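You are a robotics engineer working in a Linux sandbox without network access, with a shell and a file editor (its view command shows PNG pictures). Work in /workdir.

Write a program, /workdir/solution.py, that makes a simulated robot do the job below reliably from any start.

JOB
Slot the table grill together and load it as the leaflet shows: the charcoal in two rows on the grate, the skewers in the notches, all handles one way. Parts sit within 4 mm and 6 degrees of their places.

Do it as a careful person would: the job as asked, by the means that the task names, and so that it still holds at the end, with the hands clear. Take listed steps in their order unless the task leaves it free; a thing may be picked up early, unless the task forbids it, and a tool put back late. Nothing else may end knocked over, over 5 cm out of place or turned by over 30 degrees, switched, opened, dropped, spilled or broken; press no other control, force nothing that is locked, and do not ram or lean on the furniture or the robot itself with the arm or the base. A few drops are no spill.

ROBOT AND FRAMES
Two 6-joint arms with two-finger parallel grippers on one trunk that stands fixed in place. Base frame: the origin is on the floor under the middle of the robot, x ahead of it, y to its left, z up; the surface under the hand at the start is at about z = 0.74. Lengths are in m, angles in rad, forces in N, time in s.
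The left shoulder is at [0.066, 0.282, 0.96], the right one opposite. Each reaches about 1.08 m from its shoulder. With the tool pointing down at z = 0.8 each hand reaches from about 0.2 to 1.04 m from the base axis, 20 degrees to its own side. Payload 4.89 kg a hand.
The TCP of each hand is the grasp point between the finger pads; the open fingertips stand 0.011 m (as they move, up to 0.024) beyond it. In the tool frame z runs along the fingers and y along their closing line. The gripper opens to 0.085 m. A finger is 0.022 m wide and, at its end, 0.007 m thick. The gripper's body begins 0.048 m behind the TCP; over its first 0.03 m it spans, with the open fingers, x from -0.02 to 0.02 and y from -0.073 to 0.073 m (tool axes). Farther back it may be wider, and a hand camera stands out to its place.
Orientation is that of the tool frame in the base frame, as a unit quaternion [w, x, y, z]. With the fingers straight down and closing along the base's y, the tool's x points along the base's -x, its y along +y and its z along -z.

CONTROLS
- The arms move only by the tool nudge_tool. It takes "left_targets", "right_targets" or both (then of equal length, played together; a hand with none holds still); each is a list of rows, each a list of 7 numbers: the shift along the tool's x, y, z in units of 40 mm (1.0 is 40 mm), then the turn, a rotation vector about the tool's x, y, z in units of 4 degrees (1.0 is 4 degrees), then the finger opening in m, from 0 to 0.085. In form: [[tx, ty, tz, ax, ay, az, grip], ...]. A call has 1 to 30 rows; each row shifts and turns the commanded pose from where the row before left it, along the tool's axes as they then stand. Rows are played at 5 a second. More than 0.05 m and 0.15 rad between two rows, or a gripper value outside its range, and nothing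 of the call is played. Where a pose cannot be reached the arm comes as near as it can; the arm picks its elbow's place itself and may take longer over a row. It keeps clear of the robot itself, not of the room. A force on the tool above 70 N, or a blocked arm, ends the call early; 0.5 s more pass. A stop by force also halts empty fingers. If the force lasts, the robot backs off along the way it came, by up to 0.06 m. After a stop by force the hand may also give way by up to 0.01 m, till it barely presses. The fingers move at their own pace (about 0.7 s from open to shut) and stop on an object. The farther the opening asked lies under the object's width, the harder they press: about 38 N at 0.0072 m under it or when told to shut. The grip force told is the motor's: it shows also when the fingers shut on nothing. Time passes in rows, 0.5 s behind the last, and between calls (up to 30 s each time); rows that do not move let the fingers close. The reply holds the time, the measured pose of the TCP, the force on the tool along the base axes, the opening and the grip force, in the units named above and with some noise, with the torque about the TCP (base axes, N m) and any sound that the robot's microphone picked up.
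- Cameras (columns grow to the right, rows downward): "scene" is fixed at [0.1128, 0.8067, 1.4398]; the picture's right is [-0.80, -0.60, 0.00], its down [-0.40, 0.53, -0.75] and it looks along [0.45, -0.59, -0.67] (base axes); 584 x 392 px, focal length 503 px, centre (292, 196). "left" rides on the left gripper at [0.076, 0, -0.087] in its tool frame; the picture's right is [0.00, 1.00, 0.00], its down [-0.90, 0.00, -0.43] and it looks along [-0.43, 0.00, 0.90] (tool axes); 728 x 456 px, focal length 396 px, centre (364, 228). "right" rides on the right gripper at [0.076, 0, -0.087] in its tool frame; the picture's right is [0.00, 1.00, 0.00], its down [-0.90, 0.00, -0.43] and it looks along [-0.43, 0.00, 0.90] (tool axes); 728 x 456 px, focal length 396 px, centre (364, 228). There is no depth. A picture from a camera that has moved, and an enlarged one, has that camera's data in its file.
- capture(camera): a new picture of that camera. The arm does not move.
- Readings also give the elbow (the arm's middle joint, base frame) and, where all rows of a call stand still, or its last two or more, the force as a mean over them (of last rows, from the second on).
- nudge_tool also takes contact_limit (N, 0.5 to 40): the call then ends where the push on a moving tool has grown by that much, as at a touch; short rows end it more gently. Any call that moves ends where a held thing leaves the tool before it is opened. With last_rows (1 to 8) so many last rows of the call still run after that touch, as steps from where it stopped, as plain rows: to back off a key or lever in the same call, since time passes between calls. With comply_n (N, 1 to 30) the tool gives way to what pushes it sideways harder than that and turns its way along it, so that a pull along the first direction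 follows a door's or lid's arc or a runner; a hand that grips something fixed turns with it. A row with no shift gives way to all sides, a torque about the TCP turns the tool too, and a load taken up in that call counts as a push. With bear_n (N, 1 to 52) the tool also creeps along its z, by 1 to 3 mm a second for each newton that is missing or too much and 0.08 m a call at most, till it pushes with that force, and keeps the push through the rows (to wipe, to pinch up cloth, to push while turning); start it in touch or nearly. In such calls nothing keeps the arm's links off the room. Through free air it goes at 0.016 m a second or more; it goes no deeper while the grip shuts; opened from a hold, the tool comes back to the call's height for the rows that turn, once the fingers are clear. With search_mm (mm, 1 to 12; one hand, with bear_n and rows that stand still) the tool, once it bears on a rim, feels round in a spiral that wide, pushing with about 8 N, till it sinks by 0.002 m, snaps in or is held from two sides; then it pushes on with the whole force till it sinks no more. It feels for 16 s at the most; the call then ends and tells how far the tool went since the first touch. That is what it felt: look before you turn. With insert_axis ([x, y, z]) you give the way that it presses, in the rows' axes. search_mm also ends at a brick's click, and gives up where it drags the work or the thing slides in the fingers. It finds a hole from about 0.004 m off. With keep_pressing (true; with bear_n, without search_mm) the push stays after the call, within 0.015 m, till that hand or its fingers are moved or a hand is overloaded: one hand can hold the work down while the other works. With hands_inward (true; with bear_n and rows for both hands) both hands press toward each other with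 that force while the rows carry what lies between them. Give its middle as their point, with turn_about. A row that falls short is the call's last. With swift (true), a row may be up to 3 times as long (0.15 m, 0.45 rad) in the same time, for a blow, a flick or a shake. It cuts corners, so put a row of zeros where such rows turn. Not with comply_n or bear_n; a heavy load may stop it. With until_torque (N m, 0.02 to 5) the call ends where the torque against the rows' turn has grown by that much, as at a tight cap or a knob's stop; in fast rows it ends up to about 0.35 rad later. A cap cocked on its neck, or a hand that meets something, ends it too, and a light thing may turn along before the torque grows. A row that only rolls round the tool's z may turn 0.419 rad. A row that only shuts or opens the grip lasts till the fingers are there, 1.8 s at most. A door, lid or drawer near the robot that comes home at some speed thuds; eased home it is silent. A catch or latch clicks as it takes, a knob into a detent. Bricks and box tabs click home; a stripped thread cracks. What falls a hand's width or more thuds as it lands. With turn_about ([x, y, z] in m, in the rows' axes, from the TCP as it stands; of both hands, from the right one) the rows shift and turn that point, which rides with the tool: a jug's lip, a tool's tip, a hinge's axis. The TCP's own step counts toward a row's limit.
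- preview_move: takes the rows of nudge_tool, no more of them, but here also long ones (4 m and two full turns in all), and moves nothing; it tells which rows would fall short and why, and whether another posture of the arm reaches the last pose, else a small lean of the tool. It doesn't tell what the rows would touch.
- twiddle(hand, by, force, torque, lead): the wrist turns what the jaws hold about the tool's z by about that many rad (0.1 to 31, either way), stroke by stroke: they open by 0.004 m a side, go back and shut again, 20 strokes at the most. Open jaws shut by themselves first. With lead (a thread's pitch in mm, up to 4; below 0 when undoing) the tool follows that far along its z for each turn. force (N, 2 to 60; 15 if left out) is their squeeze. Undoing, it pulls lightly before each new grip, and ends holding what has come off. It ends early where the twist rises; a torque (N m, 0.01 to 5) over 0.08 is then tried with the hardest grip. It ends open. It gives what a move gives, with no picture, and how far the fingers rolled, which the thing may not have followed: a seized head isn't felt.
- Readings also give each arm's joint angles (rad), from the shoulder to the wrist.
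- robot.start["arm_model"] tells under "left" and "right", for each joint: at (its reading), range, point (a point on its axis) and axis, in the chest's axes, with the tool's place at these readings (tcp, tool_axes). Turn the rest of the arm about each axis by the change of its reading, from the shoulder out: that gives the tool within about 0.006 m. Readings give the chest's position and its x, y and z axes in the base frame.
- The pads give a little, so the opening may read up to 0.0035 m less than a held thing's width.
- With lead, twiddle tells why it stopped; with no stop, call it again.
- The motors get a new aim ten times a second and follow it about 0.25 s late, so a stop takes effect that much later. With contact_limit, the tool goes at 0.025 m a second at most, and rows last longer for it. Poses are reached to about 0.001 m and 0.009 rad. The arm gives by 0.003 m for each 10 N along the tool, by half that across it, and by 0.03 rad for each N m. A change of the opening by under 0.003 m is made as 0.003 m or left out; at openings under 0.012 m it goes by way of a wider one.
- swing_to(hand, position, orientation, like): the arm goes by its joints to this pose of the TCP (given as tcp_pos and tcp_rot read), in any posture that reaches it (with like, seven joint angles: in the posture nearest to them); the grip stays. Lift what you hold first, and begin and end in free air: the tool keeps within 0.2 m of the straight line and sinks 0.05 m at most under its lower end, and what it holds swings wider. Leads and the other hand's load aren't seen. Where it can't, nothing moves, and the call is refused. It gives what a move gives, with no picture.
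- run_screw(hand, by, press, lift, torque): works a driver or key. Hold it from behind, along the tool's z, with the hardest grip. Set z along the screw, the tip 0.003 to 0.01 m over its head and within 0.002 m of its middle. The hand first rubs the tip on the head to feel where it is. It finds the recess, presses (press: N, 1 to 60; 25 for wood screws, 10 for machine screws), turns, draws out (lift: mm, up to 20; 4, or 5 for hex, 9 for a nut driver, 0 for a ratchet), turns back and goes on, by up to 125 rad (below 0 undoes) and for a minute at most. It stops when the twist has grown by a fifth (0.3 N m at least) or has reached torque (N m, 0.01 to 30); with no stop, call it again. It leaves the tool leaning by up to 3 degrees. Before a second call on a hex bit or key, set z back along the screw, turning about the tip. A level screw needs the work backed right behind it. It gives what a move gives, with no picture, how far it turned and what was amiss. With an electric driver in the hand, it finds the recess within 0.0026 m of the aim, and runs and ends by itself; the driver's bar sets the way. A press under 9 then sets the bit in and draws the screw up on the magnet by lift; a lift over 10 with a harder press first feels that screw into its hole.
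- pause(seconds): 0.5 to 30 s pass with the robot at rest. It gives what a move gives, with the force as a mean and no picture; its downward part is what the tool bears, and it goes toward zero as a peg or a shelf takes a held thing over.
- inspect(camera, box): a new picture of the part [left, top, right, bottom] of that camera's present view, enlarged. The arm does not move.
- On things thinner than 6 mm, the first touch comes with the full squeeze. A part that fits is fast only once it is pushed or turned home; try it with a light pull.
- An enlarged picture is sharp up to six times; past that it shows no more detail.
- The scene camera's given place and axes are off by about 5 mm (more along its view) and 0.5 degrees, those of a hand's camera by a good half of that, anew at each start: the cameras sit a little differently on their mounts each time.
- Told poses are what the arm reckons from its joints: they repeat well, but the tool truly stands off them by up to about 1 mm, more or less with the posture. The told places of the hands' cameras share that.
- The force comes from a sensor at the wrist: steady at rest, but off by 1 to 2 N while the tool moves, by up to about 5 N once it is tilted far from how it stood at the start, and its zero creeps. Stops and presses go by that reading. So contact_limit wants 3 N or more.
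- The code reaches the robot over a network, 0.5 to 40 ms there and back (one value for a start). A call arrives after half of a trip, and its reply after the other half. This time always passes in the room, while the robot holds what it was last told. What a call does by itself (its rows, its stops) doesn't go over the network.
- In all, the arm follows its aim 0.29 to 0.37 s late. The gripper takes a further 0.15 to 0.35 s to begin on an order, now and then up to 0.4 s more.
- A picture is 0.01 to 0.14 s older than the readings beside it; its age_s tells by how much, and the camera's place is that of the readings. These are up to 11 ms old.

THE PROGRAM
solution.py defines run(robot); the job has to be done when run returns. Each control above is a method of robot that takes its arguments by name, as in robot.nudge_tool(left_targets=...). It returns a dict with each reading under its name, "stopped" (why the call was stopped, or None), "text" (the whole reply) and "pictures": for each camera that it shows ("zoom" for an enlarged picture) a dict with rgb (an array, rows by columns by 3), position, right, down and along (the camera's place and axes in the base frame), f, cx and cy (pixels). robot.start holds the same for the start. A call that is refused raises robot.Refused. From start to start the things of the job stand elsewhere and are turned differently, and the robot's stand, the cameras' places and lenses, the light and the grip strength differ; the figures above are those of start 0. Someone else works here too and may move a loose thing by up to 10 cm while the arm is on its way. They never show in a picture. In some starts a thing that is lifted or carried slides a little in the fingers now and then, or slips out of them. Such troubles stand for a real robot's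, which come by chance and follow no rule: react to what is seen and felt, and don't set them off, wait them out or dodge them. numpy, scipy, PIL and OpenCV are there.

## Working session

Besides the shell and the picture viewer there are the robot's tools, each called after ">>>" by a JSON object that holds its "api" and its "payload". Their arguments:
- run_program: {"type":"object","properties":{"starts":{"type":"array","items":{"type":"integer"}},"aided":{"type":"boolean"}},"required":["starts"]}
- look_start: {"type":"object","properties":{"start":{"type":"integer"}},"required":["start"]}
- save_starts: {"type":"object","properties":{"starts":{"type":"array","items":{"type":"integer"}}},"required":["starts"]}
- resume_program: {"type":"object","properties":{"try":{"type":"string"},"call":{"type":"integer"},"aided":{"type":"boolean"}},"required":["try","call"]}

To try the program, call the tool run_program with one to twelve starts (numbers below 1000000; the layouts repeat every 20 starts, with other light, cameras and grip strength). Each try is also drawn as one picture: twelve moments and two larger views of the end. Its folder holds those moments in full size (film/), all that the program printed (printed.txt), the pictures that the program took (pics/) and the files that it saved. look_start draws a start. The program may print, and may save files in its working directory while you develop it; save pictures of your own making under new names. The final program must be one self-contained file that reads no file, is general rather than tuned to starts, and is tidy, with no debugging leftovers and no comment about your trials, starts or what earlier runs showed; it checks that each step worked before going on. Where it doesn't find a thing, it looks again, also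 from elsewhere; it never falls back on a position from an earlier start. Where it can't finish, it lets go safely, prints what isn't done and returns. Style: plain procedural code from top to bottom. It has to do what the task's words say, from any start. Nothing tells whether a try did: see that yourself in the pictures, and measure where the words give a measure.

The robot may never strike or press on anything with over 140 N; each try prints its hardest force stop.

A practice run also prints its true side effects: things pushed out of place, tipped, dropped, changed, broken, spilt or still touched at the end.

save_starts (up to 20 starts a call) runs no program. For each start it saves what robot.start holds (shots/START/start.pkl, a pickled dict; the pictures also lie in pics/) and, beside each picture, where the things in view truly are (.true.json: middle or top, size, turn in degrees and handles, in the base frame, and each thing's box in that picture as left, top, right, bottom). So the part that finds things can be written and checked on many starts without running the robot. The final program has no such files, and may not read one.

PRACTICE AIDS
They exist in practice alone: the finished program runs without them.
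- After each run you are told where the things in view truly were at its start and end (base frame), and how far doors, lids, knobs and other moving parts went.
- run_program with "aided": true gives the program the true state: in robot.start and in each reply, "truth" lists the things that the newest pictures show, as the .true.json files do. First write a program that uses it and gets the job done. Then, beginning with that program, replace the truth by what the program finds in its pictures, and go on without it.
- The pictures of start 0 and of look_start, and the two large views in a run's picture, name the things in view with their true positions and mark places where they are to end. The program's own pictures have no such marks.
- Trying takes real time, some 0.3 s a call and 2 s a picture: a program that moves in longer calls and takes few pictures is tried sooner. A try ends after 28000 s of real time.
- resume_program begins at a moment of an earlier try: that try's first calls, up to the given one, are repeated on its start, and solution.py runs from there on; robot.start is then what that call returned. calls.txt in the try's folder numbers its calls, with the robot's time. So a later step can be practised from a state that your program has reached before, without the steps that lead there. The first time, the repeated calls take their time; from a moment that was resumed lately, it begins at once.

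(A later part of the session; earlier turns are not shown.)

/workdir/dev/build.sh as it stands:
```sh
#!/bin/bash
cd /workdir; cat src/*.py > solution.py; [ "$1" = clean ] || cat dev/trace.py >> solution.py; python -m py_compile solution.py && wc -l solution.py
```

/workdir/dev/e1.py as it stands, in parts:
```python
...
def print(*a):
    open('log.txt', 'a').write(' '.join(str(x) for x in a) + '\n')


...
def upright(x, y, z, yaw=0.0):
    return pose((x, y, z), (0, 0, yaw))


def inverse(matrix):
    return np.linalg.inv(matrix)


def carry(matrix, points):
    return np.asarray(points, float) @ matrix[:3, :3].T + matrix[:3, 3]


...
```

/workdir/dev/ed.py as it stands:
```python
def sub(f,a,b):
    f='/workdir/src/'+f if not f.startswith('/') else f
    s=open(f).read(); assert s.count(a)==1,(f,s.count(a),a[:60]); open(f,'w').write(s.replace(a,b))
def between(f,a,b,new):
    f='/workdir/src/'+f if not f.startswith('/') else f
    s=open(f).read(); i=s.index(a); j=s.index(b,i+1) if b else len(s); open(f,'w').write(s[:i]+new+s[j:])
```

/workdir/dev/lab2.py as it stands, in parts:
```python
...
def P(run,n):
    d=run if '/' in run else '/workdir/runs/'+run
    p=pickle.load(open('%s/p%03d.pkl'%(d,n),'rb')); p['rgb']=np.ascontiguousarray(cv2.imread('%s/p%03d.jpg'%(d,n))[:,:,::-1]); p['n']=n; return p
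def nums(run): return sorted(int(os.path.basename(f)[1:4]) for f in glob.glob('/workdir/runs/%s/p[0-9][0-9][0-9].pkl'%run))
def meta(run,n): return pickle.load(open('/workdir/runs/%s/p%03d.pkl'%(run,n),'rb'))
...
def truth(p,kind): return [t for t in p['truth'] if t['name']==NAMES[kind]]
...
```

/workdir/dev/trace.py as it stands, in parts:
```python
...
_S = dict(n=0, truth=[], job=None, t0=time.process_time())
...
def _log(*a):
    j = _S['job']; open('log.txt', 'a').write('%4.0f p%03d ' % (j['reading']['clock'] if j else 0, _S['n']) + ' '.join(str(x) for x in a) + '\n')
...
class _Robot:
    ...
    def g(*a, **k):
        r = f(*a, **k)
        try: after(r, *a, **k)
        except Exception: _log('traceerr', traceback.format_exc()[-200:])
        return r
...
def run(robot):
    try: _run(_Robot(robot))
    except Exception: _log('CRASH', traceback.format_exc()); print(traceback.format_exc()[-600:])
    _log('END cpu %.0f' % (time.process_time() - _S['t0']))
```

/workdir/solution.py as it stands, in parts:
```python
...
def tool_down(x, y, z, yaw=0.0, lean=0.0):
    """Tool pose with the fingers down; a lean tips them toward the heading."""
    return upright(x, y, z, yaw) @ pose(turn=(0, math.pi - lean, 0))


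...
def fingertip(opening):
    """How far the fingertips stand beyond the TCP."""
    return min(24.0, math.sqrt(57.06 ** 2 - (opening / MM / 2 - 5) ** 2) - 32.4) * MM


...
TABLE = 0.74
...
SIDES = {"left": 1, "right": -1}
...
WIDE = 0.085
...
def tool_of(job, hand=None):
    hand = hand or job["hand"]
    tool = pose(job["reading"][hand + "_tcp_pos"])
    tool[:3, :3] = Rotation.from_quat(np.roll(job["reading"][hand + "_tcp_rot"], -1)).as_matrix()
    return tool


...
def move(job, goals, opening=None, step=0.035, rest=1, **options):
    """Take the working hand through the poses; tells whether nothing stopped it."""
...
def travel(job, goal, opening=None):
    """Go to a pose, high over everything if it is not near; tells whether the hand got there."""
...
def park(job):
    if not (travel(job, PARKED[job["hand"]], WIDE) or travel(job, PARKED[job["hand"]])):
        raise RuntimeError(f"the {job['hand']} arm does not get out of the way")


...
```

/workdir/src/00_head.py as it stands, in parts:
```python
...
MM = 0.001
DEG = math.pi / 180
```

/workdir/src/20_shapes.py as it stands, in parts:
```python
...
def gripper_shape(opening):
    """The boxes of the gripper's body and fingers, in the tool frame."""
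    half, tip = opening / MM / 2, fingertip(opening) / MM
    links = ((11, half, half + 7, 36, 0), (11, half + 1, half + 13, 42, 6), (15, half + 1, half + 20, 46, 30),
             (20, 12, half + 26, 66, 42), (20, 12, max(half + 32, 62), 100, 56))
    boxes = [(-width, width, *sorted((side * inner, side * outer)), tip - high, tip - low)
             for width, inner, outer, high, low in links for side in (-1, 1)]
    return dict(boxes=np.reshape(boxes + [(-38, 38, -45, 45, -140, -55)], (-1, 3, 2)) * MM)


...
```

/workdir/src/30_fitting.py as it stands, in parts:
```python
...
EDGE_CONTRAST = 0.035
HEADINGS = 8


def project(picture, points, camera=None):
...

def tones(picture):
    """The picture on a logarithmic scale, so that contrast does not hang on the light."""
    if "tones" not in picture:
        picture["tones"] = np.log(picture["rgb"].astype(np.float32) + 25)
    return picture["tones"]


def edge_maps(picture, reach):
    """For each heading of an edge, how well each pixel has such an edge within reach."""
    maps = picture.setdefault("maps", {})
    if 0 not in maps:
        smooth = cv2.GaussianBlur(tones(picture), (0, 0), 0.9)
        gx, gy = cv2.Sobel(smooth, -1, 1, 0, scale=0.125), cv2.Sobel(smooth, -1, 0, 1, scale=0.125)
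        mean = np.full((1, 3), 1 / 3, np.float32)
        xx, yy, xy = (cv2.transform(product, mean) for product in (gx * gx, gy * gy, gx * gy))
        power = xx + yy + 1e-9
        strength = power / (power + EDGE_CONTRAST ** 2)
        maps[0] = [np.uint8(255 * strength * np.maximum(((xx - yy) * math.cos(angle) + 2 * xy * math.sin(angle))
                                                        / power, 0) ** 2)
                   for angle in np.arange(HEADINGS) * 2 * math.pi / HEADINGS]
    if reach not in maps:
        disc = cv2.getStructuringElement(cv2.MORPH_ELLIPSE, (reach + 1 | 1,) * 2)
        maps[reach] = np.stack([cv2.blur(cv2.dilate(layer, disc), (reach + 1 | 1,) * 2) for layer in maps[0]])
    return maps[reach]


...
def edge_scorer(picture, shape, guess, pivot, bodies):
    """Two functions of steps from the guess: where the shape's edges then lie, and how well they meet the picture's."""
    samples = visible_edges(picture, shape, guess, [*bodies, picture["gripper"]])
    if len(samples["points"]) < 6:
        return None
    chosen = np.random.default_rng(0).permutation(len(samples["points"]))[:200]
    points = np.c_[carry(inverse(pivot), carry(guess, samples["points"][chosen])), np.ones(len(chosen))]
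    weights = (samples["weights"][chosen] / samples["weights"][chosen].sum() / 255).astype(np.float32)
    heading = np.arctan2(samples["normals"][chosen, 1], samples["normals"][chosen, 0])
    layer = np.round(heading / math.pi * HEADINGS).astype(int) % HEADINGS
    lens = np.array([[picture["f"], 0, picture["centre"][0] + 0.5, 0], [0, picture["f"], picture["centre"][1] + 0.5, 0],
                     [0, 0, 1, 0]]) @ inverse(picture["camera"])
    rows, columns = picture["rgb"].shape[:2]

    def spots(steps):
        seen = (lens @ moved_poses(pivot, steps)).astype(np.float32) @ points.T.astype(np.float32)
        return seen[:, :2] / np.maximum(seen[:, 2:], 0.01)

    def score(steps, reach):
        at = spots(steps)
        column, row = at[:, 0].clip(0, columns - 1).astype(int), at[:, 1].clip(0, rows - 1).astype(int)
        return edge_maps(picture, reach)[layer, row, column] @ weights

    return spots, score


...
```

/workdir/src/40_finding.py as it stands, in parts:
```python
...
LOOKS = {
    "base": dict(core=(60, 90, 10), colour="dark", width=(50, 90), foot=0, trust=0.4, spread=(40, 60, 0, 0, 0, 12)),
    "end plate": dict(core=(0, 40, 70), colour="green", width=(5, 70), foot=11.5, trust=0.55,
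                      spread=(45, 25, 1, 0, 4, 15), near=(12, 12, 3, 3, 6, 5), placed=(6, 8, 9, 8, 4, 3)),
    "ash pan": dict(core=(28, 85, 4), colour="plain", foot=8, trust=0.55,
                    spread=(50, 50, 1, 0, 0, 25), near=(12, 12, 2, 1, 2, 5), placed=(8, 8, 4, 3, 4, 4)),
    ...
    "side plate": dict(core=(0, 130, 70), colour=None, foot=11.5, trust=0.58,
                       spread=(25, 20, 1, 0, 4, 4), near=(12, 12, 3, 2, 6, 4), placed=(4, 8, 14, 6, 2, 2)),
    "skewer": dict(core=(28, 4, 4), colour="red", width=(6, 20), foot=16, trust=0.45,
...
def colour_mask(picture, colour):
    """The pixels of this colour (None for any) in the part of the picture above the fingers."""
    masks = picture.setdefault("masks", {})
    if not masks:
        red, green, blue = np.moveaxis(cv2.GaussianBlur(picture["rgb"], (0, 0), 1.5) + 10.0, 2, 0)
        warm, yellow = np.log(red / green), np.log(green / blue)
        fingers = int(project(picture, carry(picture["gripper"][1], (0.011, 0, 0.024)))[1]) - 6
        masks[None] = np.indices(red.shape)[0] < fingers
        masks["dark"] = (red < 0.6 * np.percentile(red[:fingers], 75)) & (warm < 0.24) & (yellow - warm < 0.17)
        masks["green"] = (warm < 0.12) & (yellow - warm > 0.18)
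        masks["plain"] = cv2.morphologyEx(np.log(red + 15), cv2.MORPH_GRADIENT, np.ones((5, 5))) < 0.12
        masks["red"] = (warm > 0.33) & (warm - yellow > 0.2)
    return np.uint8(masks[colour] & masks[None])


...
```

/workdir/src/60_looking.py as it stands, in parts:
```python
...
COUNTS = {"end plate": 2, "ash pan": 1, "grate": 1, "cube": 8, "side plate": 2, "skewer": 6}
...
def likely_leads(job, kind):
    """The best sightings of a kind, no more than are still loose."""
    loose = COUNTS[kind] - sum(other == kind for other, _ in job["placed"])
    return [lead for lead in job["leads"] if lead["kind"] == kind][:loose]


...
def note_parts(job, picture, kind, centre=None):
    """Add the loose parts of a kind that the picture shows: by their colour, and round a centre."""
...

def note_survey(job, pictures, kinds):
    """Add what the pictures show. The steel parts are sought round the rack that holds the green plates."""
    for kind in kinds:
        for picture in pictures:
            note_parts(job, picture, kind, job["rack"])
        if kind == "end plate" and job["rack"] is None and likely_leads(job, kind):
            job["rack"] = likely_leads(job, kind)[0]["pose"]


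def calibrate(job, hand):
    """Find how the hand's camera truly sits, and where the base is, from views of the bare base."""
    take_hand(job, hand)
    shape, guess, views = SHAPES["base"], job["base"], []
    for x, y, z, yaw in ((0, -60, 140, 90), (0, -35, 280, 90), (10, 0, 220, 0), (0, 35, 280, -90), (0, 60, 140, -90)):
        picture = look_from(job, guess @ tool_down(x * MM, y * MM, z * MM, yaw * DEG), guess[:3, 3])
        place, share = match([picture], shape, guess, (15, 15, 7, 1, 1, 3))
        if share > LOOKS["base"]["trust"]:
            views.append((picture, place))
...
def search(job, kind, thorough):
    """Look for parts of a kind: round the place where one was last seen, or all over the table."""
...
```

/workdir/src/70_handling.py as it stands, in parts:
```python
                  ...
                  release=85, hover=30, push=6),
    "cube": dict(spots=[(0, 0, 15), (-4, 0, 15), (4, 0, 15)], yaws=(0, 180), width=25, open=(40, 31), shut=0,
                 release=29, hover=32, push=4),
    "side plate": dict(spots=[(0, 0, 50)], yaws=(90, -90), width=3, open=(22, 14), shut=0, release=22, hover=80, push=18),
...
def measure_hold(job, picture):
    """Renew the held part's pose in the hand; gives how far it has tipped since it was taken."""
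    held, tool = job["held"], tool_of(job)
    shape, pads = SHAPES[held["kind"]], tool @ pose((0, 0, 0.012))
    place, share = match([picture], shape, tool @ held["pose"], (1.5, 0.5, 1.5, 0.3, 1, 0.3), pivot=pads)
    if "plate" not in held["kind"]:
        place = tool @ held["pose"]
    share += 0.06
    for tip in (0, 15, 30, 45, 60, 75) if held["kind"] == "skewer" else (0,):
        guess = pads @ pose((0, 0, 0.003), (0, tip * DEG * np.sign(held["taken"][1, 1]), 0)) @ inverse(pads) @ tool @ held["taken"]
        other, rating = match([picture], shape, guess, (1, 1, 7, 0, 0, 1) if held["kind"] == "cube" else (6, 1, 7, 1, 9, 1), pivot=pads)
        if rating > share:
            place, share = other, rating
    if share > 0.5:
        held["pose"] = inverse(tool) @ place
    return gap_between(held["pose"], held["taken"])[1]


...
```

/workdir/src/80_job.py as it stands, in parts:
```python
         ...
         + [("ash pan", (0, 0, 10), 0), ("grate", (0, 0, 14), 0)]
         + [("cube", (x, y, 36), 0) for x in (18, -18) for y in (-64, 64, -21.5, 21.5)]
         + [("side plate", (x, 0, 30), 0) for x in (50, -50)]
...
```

```bash
cd /workdir && dmesg 2>/dev/null | grep -i "killed process" | tail -3 | cut -c1-200; cat > dev/rep.py <<'EOF'
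# short report of a batch: anomalies per run
import sys,glob,re,os
for d in sorted(glob.glob('/workdir/runs/%s*'%sys.argv[1])):
    if not os.path.exists(d+'/log.txt'): continue
    L=open(d+'/log.txt').read().split('\n'); n=sum(' seated ' in l for l in L)
    print('==',os.path.basename(d),'seated',n,L[-2][:30],open(d+'/printed.txt').read().strip()[:200])
    for i,l in enumerate(L):
        bad=any(k in l for k in ('FAILED','MISSING','LOST','NOT SEATED','LAID','SEARCH','CRASH','TEXT','traceerr','NOT SEEN','AUDIT','INJECT'))
        if 'stop:' in l and ('lim None' in l or 'lim 5' in l): bad=True
        m=re.search(r'seated \D+ ([\d.]+) \[(.*?)\] \[(.*?)\]',l)
        if m:
            a=[float(x) for x in m[2].split()]; b=[float(x) for x in m[3].split()]
            if sum(x*x for x in a)>2.5**2 or max(map(abs,b))>3 or float(m[1])<0.62: bad=True
        m=re.search(r'hold \[(.*?)\] \[(.*?)\]',l)
        if m and (max(abs(float(x)) for x in m[1].split())>4 or max(abs(float(x)) for x in m[2].split())>5): bad=True
        m=re.search(r'cost ([\d.]+)',l)
        if m and float(m[1])>8: bad=True
        if bad: print('  ',re.sub(r' +',' ',l)[:150])
EOF
python dev/rep.py 014
```

```text
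== 014_start122 seated 20  870 p132 END cpu 100 
    245 p039 stop: row 5 (left hand): the force on the tool changed [617.5 129.9 782.8] [ 0.4 -0.5 -0.7] lim 5
== 014_start124 seated 20  881 p132 END cpu 123 
    287 p046 seated grate 0.59 [ 0.4 -1.7 -0.3] [ 0.1 0. -0.2] err [ 0.3 0.3 -0.3] ty0.0 tt0
== 014_start125 seated 0  132 p029     release at [-1 - 
== 014_start126 seated 0  106 p028   pick ok left cost  
== 014_start127 seated 20  891 p135 END cpu 130 
    534 p083 stop: row 9 (right hand): the force on the tool changed [ 488.7 -259.3 787.5] [ 0.2 -0.1 1.9] lim 5
    539 p083 pick FAILED right cost 0.5 [488 -258 779.3 y18.9 t0.0] open 40 w 39.6 
    541 p084 look right cube MISSING [488 -258 740.3 y18.9 t0.0]
== 014_start128 seated 20  879 p135 END cpu 126 
    433 p068 pick FAILED left cost 3.1 [525 58 781.1 y-2.8 t0.0] open 40 w 40.3 
    435 p069 look left cube MISSING [525 58 742.1 y-92.8 t0.0]
== 014_start129 seated 0  110 p028   pick ok left cost  
== 014_start130 seated 20  889 p136 END cpu 137 
    264 p043 pick ok left cost 18.3 [494 285 777.4 y-89.8 t0.6] open 85 w 72.0 err [-1.3 0.3 0.1] ty0.3 tt0
    388 p061 seated cube 0.90 [-2.7 0.3 -0. ] [0. 0. 0.7] err [-0.1 0.1 0.5] ty0.9 tt0
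    551 p083 pick ok right cost 14.8 [551 99 779.5 y70.8 t24.0] open 31 w 24.8 err [ 0.4 -0.3 0.4] ty0.2 tt0
    620 p092 look left side plate MISSING [559 301 751.5 y0.2 t0.9]
    628 p095 SEARCH side plate 0 [('[732 285 751.5 y0.1 t0.3]', 0.8)]
== 014_start131 seated 0   89 p026 calibrate left True  
== 014_start132 seated 0   87 p026 calibrate left True  
== 014_start136 seated 0   86 p026 calibrate left True  
== 014_start139 seated 20  845 p139 END cpu 122 
    271 p046 seated grate 0.60 [-0.1 -0.2 -0.3] [ 0.2 -0.5 0.4] err [-0.1 0.3 -0.3] ty0.4 tt0
    278 p048 pick FAILED left cost 3.1 [575 52 781.1 y-2.1 t0.0] open 40 w 40.4 
    281 p049 look left cube MISSING [575 52 742.1 y-2.1 t0.0]
    382 p065 look left cube MISSING [570 -19 741.3 y98.1 t0.0]
    480 p080 seated cube 0.79 [1.2 2.6 0. ] [ 0. 0. -0.4] err [-0.4 -0. 0.5] ty-0.4 tt0
    518 p088 SEARCH cube 0 [('[624 108 741.1 y87.2 t0.0]', 0.91)]
```

```bash
cd /workdir && cat > tmp/a5.py <<'EOF'
exec(open('/workdir/dev/lab2.py').read())
for run in sys.argv[1:]:
    last=None;out=[]
    for n in nums(run):
        m=meta(run,n); g=truth(m,'grate'); b=truth(m,'base')
        if not g or not b or len(m['job']['placed'])<3: continue
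        B=upright(*b[0]['centre'],(b[0]['yaw']+90)*DEG); d=np.round(carry(inverse(B),g[0]['centre'])[:2]/MM)
        if last is None or abs(d-last).max()>=1: out.append('%d/%d:%s'%(n,len(m['job']['placed']),d.astype(int))); last=d
    print(run,' '.join(out))
EOF
python tmp/a5.py 014_start1{22,24,27,28,30,39} 013_start1{20,23,33}; sed -n '/seated grate/,/p060/p' runs/014_start139/log.txt | cut -c1-140
```

```text
014_start122 42/3:[-165  305] 44/3:[-1  0] 45/3:[0 0] 55/5:[0 2] 70/8:[ 0 -2] 75/9:[-1  1]
014_start124 42/3:[-169  304] 44/3:[ 0 -1] 45/3:[ 0 -2] 50/4:[ 0 -3] 55/5:[1 2]
014_start127 42/3:[-219  278] 44/3:[0 0] 50/4:[ 0 -2] 75/9:[0 3]
014_start128 42/3:[-172  307] 44/3:[ 0 -2] 45/3:[-1  1] 50/4:[ 0 -1] 55/5:[0 2] 78/9:[0 3]
014_start130 42/3:[-165  305] 44/3:[-1 -1] 45/3:[-1  0] 50/4:[-1 -1] 55/5:[0 0] 70/8:[ 0 -1] 75/9:[-1  3]
014_start139 42/3:[-166  315] 44/3:[1 0] 45/3:[0 0] 53/4:[ 0 -1] 58/5:[0 1] 79/9:[0 4]
013_start120 42/3:[-148  325] 44/3:[1 0] 45/3:[0 0]
013_start123 42/3:[-152  358] 44/3:[1 0] 45/3:[ 1 -1] 53/4:[ 1 -2] 58/5:[1 1] 73/8:[ 1 -2] 78/9:[0 3]
013_start133 42/3:[-221  378] 44/3:[ 1 -2] 50/4:[ 1 -3] 55/5:[ 1 -1] 70/8:[ 1 -2] 75/9:[1 2]
 271 p046 seated grate 0.60 [-0.1 -0.2 -0.3] [ 0.2 -0.5  0.4] err [-0.1  0.3 -0.3] ty0.4 tt0
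 276 p047   look left cube 0.93 [575 52 742.1 y-2.1 t0.0] err [ 0.5  0.2 -1.4] ty-0.1 tt0
 278 p048   pick FAILED left cost 3.1 [575 52 781.1 y-2.1 t0.0] open 40 w 40.4 
 281 p049   look left cube MISSING [575 52 742.1 y-2.1 t0.0]
 286 p050   look left cube 0.92 [874 145 741.3 y-11.8 t0.0] err [-0.5 -0.   1.8] ty0.2 tt0
 299 p051   pick ok left cost 3.2 [874 145 780.3 y-11.8 t0.0] open 40 w 24.8 err [ 0.3  0.2 -0.1] ty-0.2 tt0
 302 p052     hold [-0.5  0.   0. ] [ 0.  -0.4  0. ] err [ 0.2  0.2 -0.4] ty0.1 tt0
 306 p052     release at [18 -64 35.6 y0.2 t0.4] [-0.6 -0.2  1.4]
 313 p054 seated cube 0.87 [-0.7 -0.4 -0. ] [0.  0.  0.1] err [0.  0.5 0.5] ty0.2 tt0
 317 p055   look left cube 0.89 [525 213 739.2 y-42.9 t0.0] err [ 0.3  0.1 -0.3] ty0.1 tt0
 332 p056   pick ok left cost 3.8 [525 213 778.2 y-42.9 t0.0] open 40 w 25.2 err [-0.1 -0.1  0.3] ty0.2 tt0
 336 p057     hold [-0.6  0.  -0.2] [-0.  -0.3  0. ] err [ 0.7  0.5 -0.4] ty0.1 tt0
 338 p057       stop: row 5 (left hand): the force on the tool changed  [770.  150.7 814.7] [-1.3 -0.3  0.9] lim 4
 340 p057     release at [17 64 35.9 y-0.3 t0.2] [-1.3 -0.3  0.9]
 348 p059 seated cube 0.87 [-1.4  1.7  0. ] [0.  0.  0.9] err [0.2 0.5 0.5] ty0.9 tt0
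 351 p060   look left cube 0.94 [575 108 741.2 y92.1 t0.0] err [ 0.8  0.4 -2.3] ty0.1 tt0
```

```bash
cd /workdir && cat > dev/e5.py <<'EOF'

def run(robot):
    job = {"robot": robot, "reading": robot.start, "hand": "right", "opening": dict.fromkeys(SIDES, WIDE)}
    park(job); job["hand"]="left"
    b=[t for t in robot.start["truth"] if t["name"]=="grill base"][0]
    B=upright(b["centre"][0],b["centre"][1],TABLE,(b["yaw"]+90)*DEG)
    for op in (29,):
        tip=fingertip(op*MM)/MM
        travel(job,B@tool_down(0,0.060,0.12),op*MM)
        for d in (1.5,3,5,7,9,11,14):
            z=(26-d+tip)*MM
            move(job,[B@tool_down(0,0.066,z)],step=0.01,rest=2)
            move(job,[B@tool_down(0,0.095,z)],step=0.001,contact_limit=2.5)
            r=job["reading"]; T=inverse(B)@tool_of(job)
            print(op,d,'t=%.1f'%(104.3-T[1,3]/MM-r["left_width"]/MM/2),'z %.1f'%(T[2,3]/MM-tip),r["left_force"],r["left_width"])
            move(job,[B@tool_down(0,0.066,z)],step=0.01,rest=0)
    travel(job,B@tool_down(0,0.060,0.2))
EOF
cat src/[0-5]*.py dev/e5.py > solution.py
```

```text
(no output)
```

>>> {"api": "run_program", "payload": {"starts": [0], "aided": true}}

```text
start 0: the program ran to its end; ended at 50 s after 24 calls; force stops 0; side effects: none; picture: runs/015_start0/film.png
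truly, at the start (base frame, m): grill base middle [0.601, 0.127, 0.753], turned -87.0 degrees; green end plate middle [0.64, 0.44, 0.794], turned -91.0 degrees; notched side plate middle [0.708, 0.439, 0.789], turned -91.0 degrees; green end plate middle [0.606, 0.441, 0.794], turned -91.0 degrees; notched side plate middle [0.674, 0.439, 0.789], turned -91.0 degrees; ash pan middle [0.539, 0.442, 0.758], turned -91.0 degrees; fire grate middle [0.436, 0.444, 0.771], turned -91.0 degrees; charcoal cube middle [0.451, 0.267, 0.752], turned -69.0 degrees; charcoal cube middle [0.424, 0.158, 0.756], turned -88.0 degrees; charcoal cube middle [0.424, 0.102, 0.756], turned -92.0 degrees; charcoal cube middle [0.382, -0.124, 0.752], turned 117.0 degrees; charcoal cube middle [0.373, 0.215, 0.752], turned -129.0 degrees; charcoal cube middle [0.474, 0.158, 0.756], turned -93.0 degrees; charcoal cube middle [0.474, 0.102, 0.756], turned -86.0 degrees; charcoal cube middle [0.371, 0.047, 0.752], turned 161.0 degrees; beef skewer middle [0.588, -0.063, 0.76], turned -93.0 degrees
truly, at the end (base frame, m): grill base middle [0.601, 0.127, 0.753], turned -87.0 degrees; green end plate middle [0.64, 0.44, 0.794], turned -91.0 degrees; notched side plate middle [0.708, 0.439, 0.789], turned -91.0 degrees; green end plate middle [0.606, 0.441, 0.794], turned -91.0 degrees; notched side plate middle [0.674, 0.439, 0.789], turned -91.0 degrees; ash pan middle [0.539, 0.442, 0.758], turned -91.0 degrees; fire grate middle [0.436, 0.444, 0.771], turned -91.0 degrees; charcoal cube middle [0.451, 0.267, 0.752], turned -69.0 degrees; charcoal cube middle [0.424, 0.158, 0.756], turned -88.0 degrees; charcoal cube middle [0.424, 0.102, 0.756], turned -92.0 degrees; charcoal cube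 middle [0.382, -0.124, 0.752], turned 117.0 degrees; charcoal cube middle [0.373, 0.215, 0.752], turned -129.0 degrees; charcoal cube middle [0.474, 0.158, 0.756], turned -93.0 degrees; charcoal cube middle [0.474, 0.102, 0.756], turned -86.0 degrees; charcoal cube middle [0.371, 0.047, 0.752], turned 161.0 degrees; beef skewer middle [0.588, -0.063, 0.76], turned -93.0 degrees
29 1.5 t=7.2 z 25.1 [-0.4, -0.8, 2.3] 0.0292
29 3 t=7.6 z 23.6 [0.6, -1.6, 1.8] 0.0292
29 5 t=7.5 z 21.1 [0.2, -1.7, 0.0] 0.0292
29 7 t=10.7 z 19.8 [-0.2, 0.7, 1.0] 0.0292
29 9 t=13.0 z 17.9 [-0.2, -0.3, 1.0] 0.0292
29 11 t=13.9 z 15.5 [-0.5, -0.3, 1.1] 0.0292
29 14 t=14.1 z 12.3 [0.8, -1.1, 0.7] 0.0292
```

```bash
cd /workdir && python - <<'EOF'
exec(open('/workdir/dev/ed.py').read())
F='30_fitting.py'
between(F,'def tones','def edge_maps','''def derived(picture):
    """The store of images made from a picture. Only the last few pictures keep theirs."""
    if "derived" not in picture:
        picture["derived"] = {}
        RECENT.append(picture)
        if len(RECENT) > 2:
            del RECENT.pop(0)["derived"]
    return picture["derived"]


''')
sub(F,'HEADINGS = 8\n','HEADINGS = 8\nRECENT = []\n')
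sub(F,'''picture.setdefault("maps", {})''','''derived(picture).setdefault("edges", {})''')
sub(F,'''        smooth = cv2.GaussianBlur(tones(picture), (0, 0), 0.9)''','''        # On a logarithmic scale, contrast does not hang on the light.
        smooth = cv2.GaussianBlur(np.log(picture["rgb"].astype(np.float32) + 25), (0, 0), 0.9)''')
sub(F,'''        at = spots(steps)
        column, row = at[:, 0].clip(0, columns - 1).astype(int), at[:, 1].clip(0, rows - 1).astype(int)
        return edge_maps(picture, reach)[layer, row, column] @ weights
''','''        maps, scores = edge_maps(picture, reach), []
        for first in range(0, len(steps), 500):
            at = spots(steps[first:first + 500])
            column, row = at[:, 0].clip(0, columns - 1).astype(np.int32), at[:, 1].clip(0, rows - 1).astype(np.int32)
            scores.append(maps.take((layer * rows + row) * columns + column) @ weights)
        return np.concatenate(scores)
''')
sub(F,'layer = np.round(heading / math.pi * HEADINGS).astype(int) % HEADINGS','layer = np.round(heading / math.pi * HEADINGS).astype(np.int32) % HEADINGS')
sub('40_finding.py','picture.setdefault("masks", {})','derived(picture).setdefault("masks", {})')
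sub('20_shapes.py','(11, half + 1, half + 13, 42, 6)','(11, half + 1, half + 14, 42, 6.5)')
F='60_looking.py'
between(F,'def note_survey','def calibrate','''def note_survey(job, pictures, kinds):
    """Add what the pictures show. The steel parts are sought round the rack that holds the green plates."""
    for coloured in (True, False):
        for picture, kind in itertools.product(pictures, kinds):
            if coloured == ("width" in LOOKS[kind]):
                note_parts(job, picture, kind, None if coloured else job["rack"])
        if job["rack"] is None and likely_leads(job, "end plate"):
            job["rack"] = likely_leads(job, "end plate")[0]["pose"]


''')
F='70_handling.py'
sub(F,'spots=[(0, 0, 15), (-4, 0, 15), (4, 0, 15)]','spots=[(x, 0, 16.5) for x in (0, -4, 4)]')
sub(F,'release=29,','release=28,')
sub(F,'(1, 1, 7, 0, 0, 1) if','(2, 0, 7, 0, 0, 0) if')
sub('80_job.py','(-64, 64, -21.5, 21.5)','(-63.5, 63.5, -21.5, 21.5)')
sub('/workdir/dev/trace.py',"_log('END cpu %.0f' % (time.process_time() - _S['t0']))","import resource; _log('END cpu %.0f mem %.0f' % (time.process_time() - _S['t0'], resource.getrusage(0).ru_maxrss / 1000))")
EOF
cat > tmp/a6.py <<'EOF'
exec(open('/workdir/dev/lab2.py').read())
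import resource
for run in sys.argv[1:]:
    pics=[P(run,n) for n in range(1,17)]; job=meta(run,27)['job']; job['leads']=[]; job['rack']=None
    t=time.process_time(); note_survey(job,pics,COUNTS)
    print(run,'cpu %.1f'%(time.process_time()-t),'mem',resource.getrusage(0).ru_maxrss//1000)
    for k in ('end plate','ash pan','side plate','cube','skewer'): print('  ',k,[(round(float(l['rating']),2),*(int(v) for v in l['pose'][:2,3]/MM)) for l in job['leads'] if l['kind']==k][:10])
EOF
python tmp/a6.py 014_start130 014_start139
```

```text
014_start130 cpu 13.7 mem 198
   end plate [(0.8, 702, 282), (0.78, 667, 285)]
   ash pan [(0.9, 600, 284)]
   side plate [(0.83, 769, 283), (0.59, 559, 303)]
   cube [(0.95, 471, 0), (0.95, 483, -54), (0.94, 416, -157), (0.93, 532, -44), (0.93, 521, 10), (0.92, 558, 110), (0.92, 440, -265), (0.91, 775, 69)]
   skewer [(0.79, 649, -308), (0.79, 651, -396), (0.79, 648, -264), (0.79, 647, -219), (0.79, 650, -353), (0.74, 647, -510)]
014_start139 cpu 10.3 mem 205
   end plate [(0.79, 761, 382), (0.76, 795, 380)]
   ash pan [(0.83, 693, 381)]
   side plate [(0.67, 829, 382), (0.64, 865, 383)]
   cube [(0.94, 635, -1), (0.94, 571, 105), (0.94, 570, -15), (0.94, 571, 49), (0.93, 625, 54), (0.93, 625, 110), (0.91, 873, 145), (0.9, 523, 212)]
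   skewer [(0.89, 746, -184), (0.89, 747, -96), (0.89, 747, -140), (0.86, 747, -228), (0.86, 748, -272), (0.8, 741, -386)]
```

```bash
cd /workdir && sed -i 's/spread=(25, 20, 1, 0, 4, 4)/spread=(17, 20, 1, 0, 4, 4)/' src/40_finding.py && dev/build.sh && rm -rf runs/014_start1{25,26,29,31,32,36}
```

```text
1241 solution.py
```

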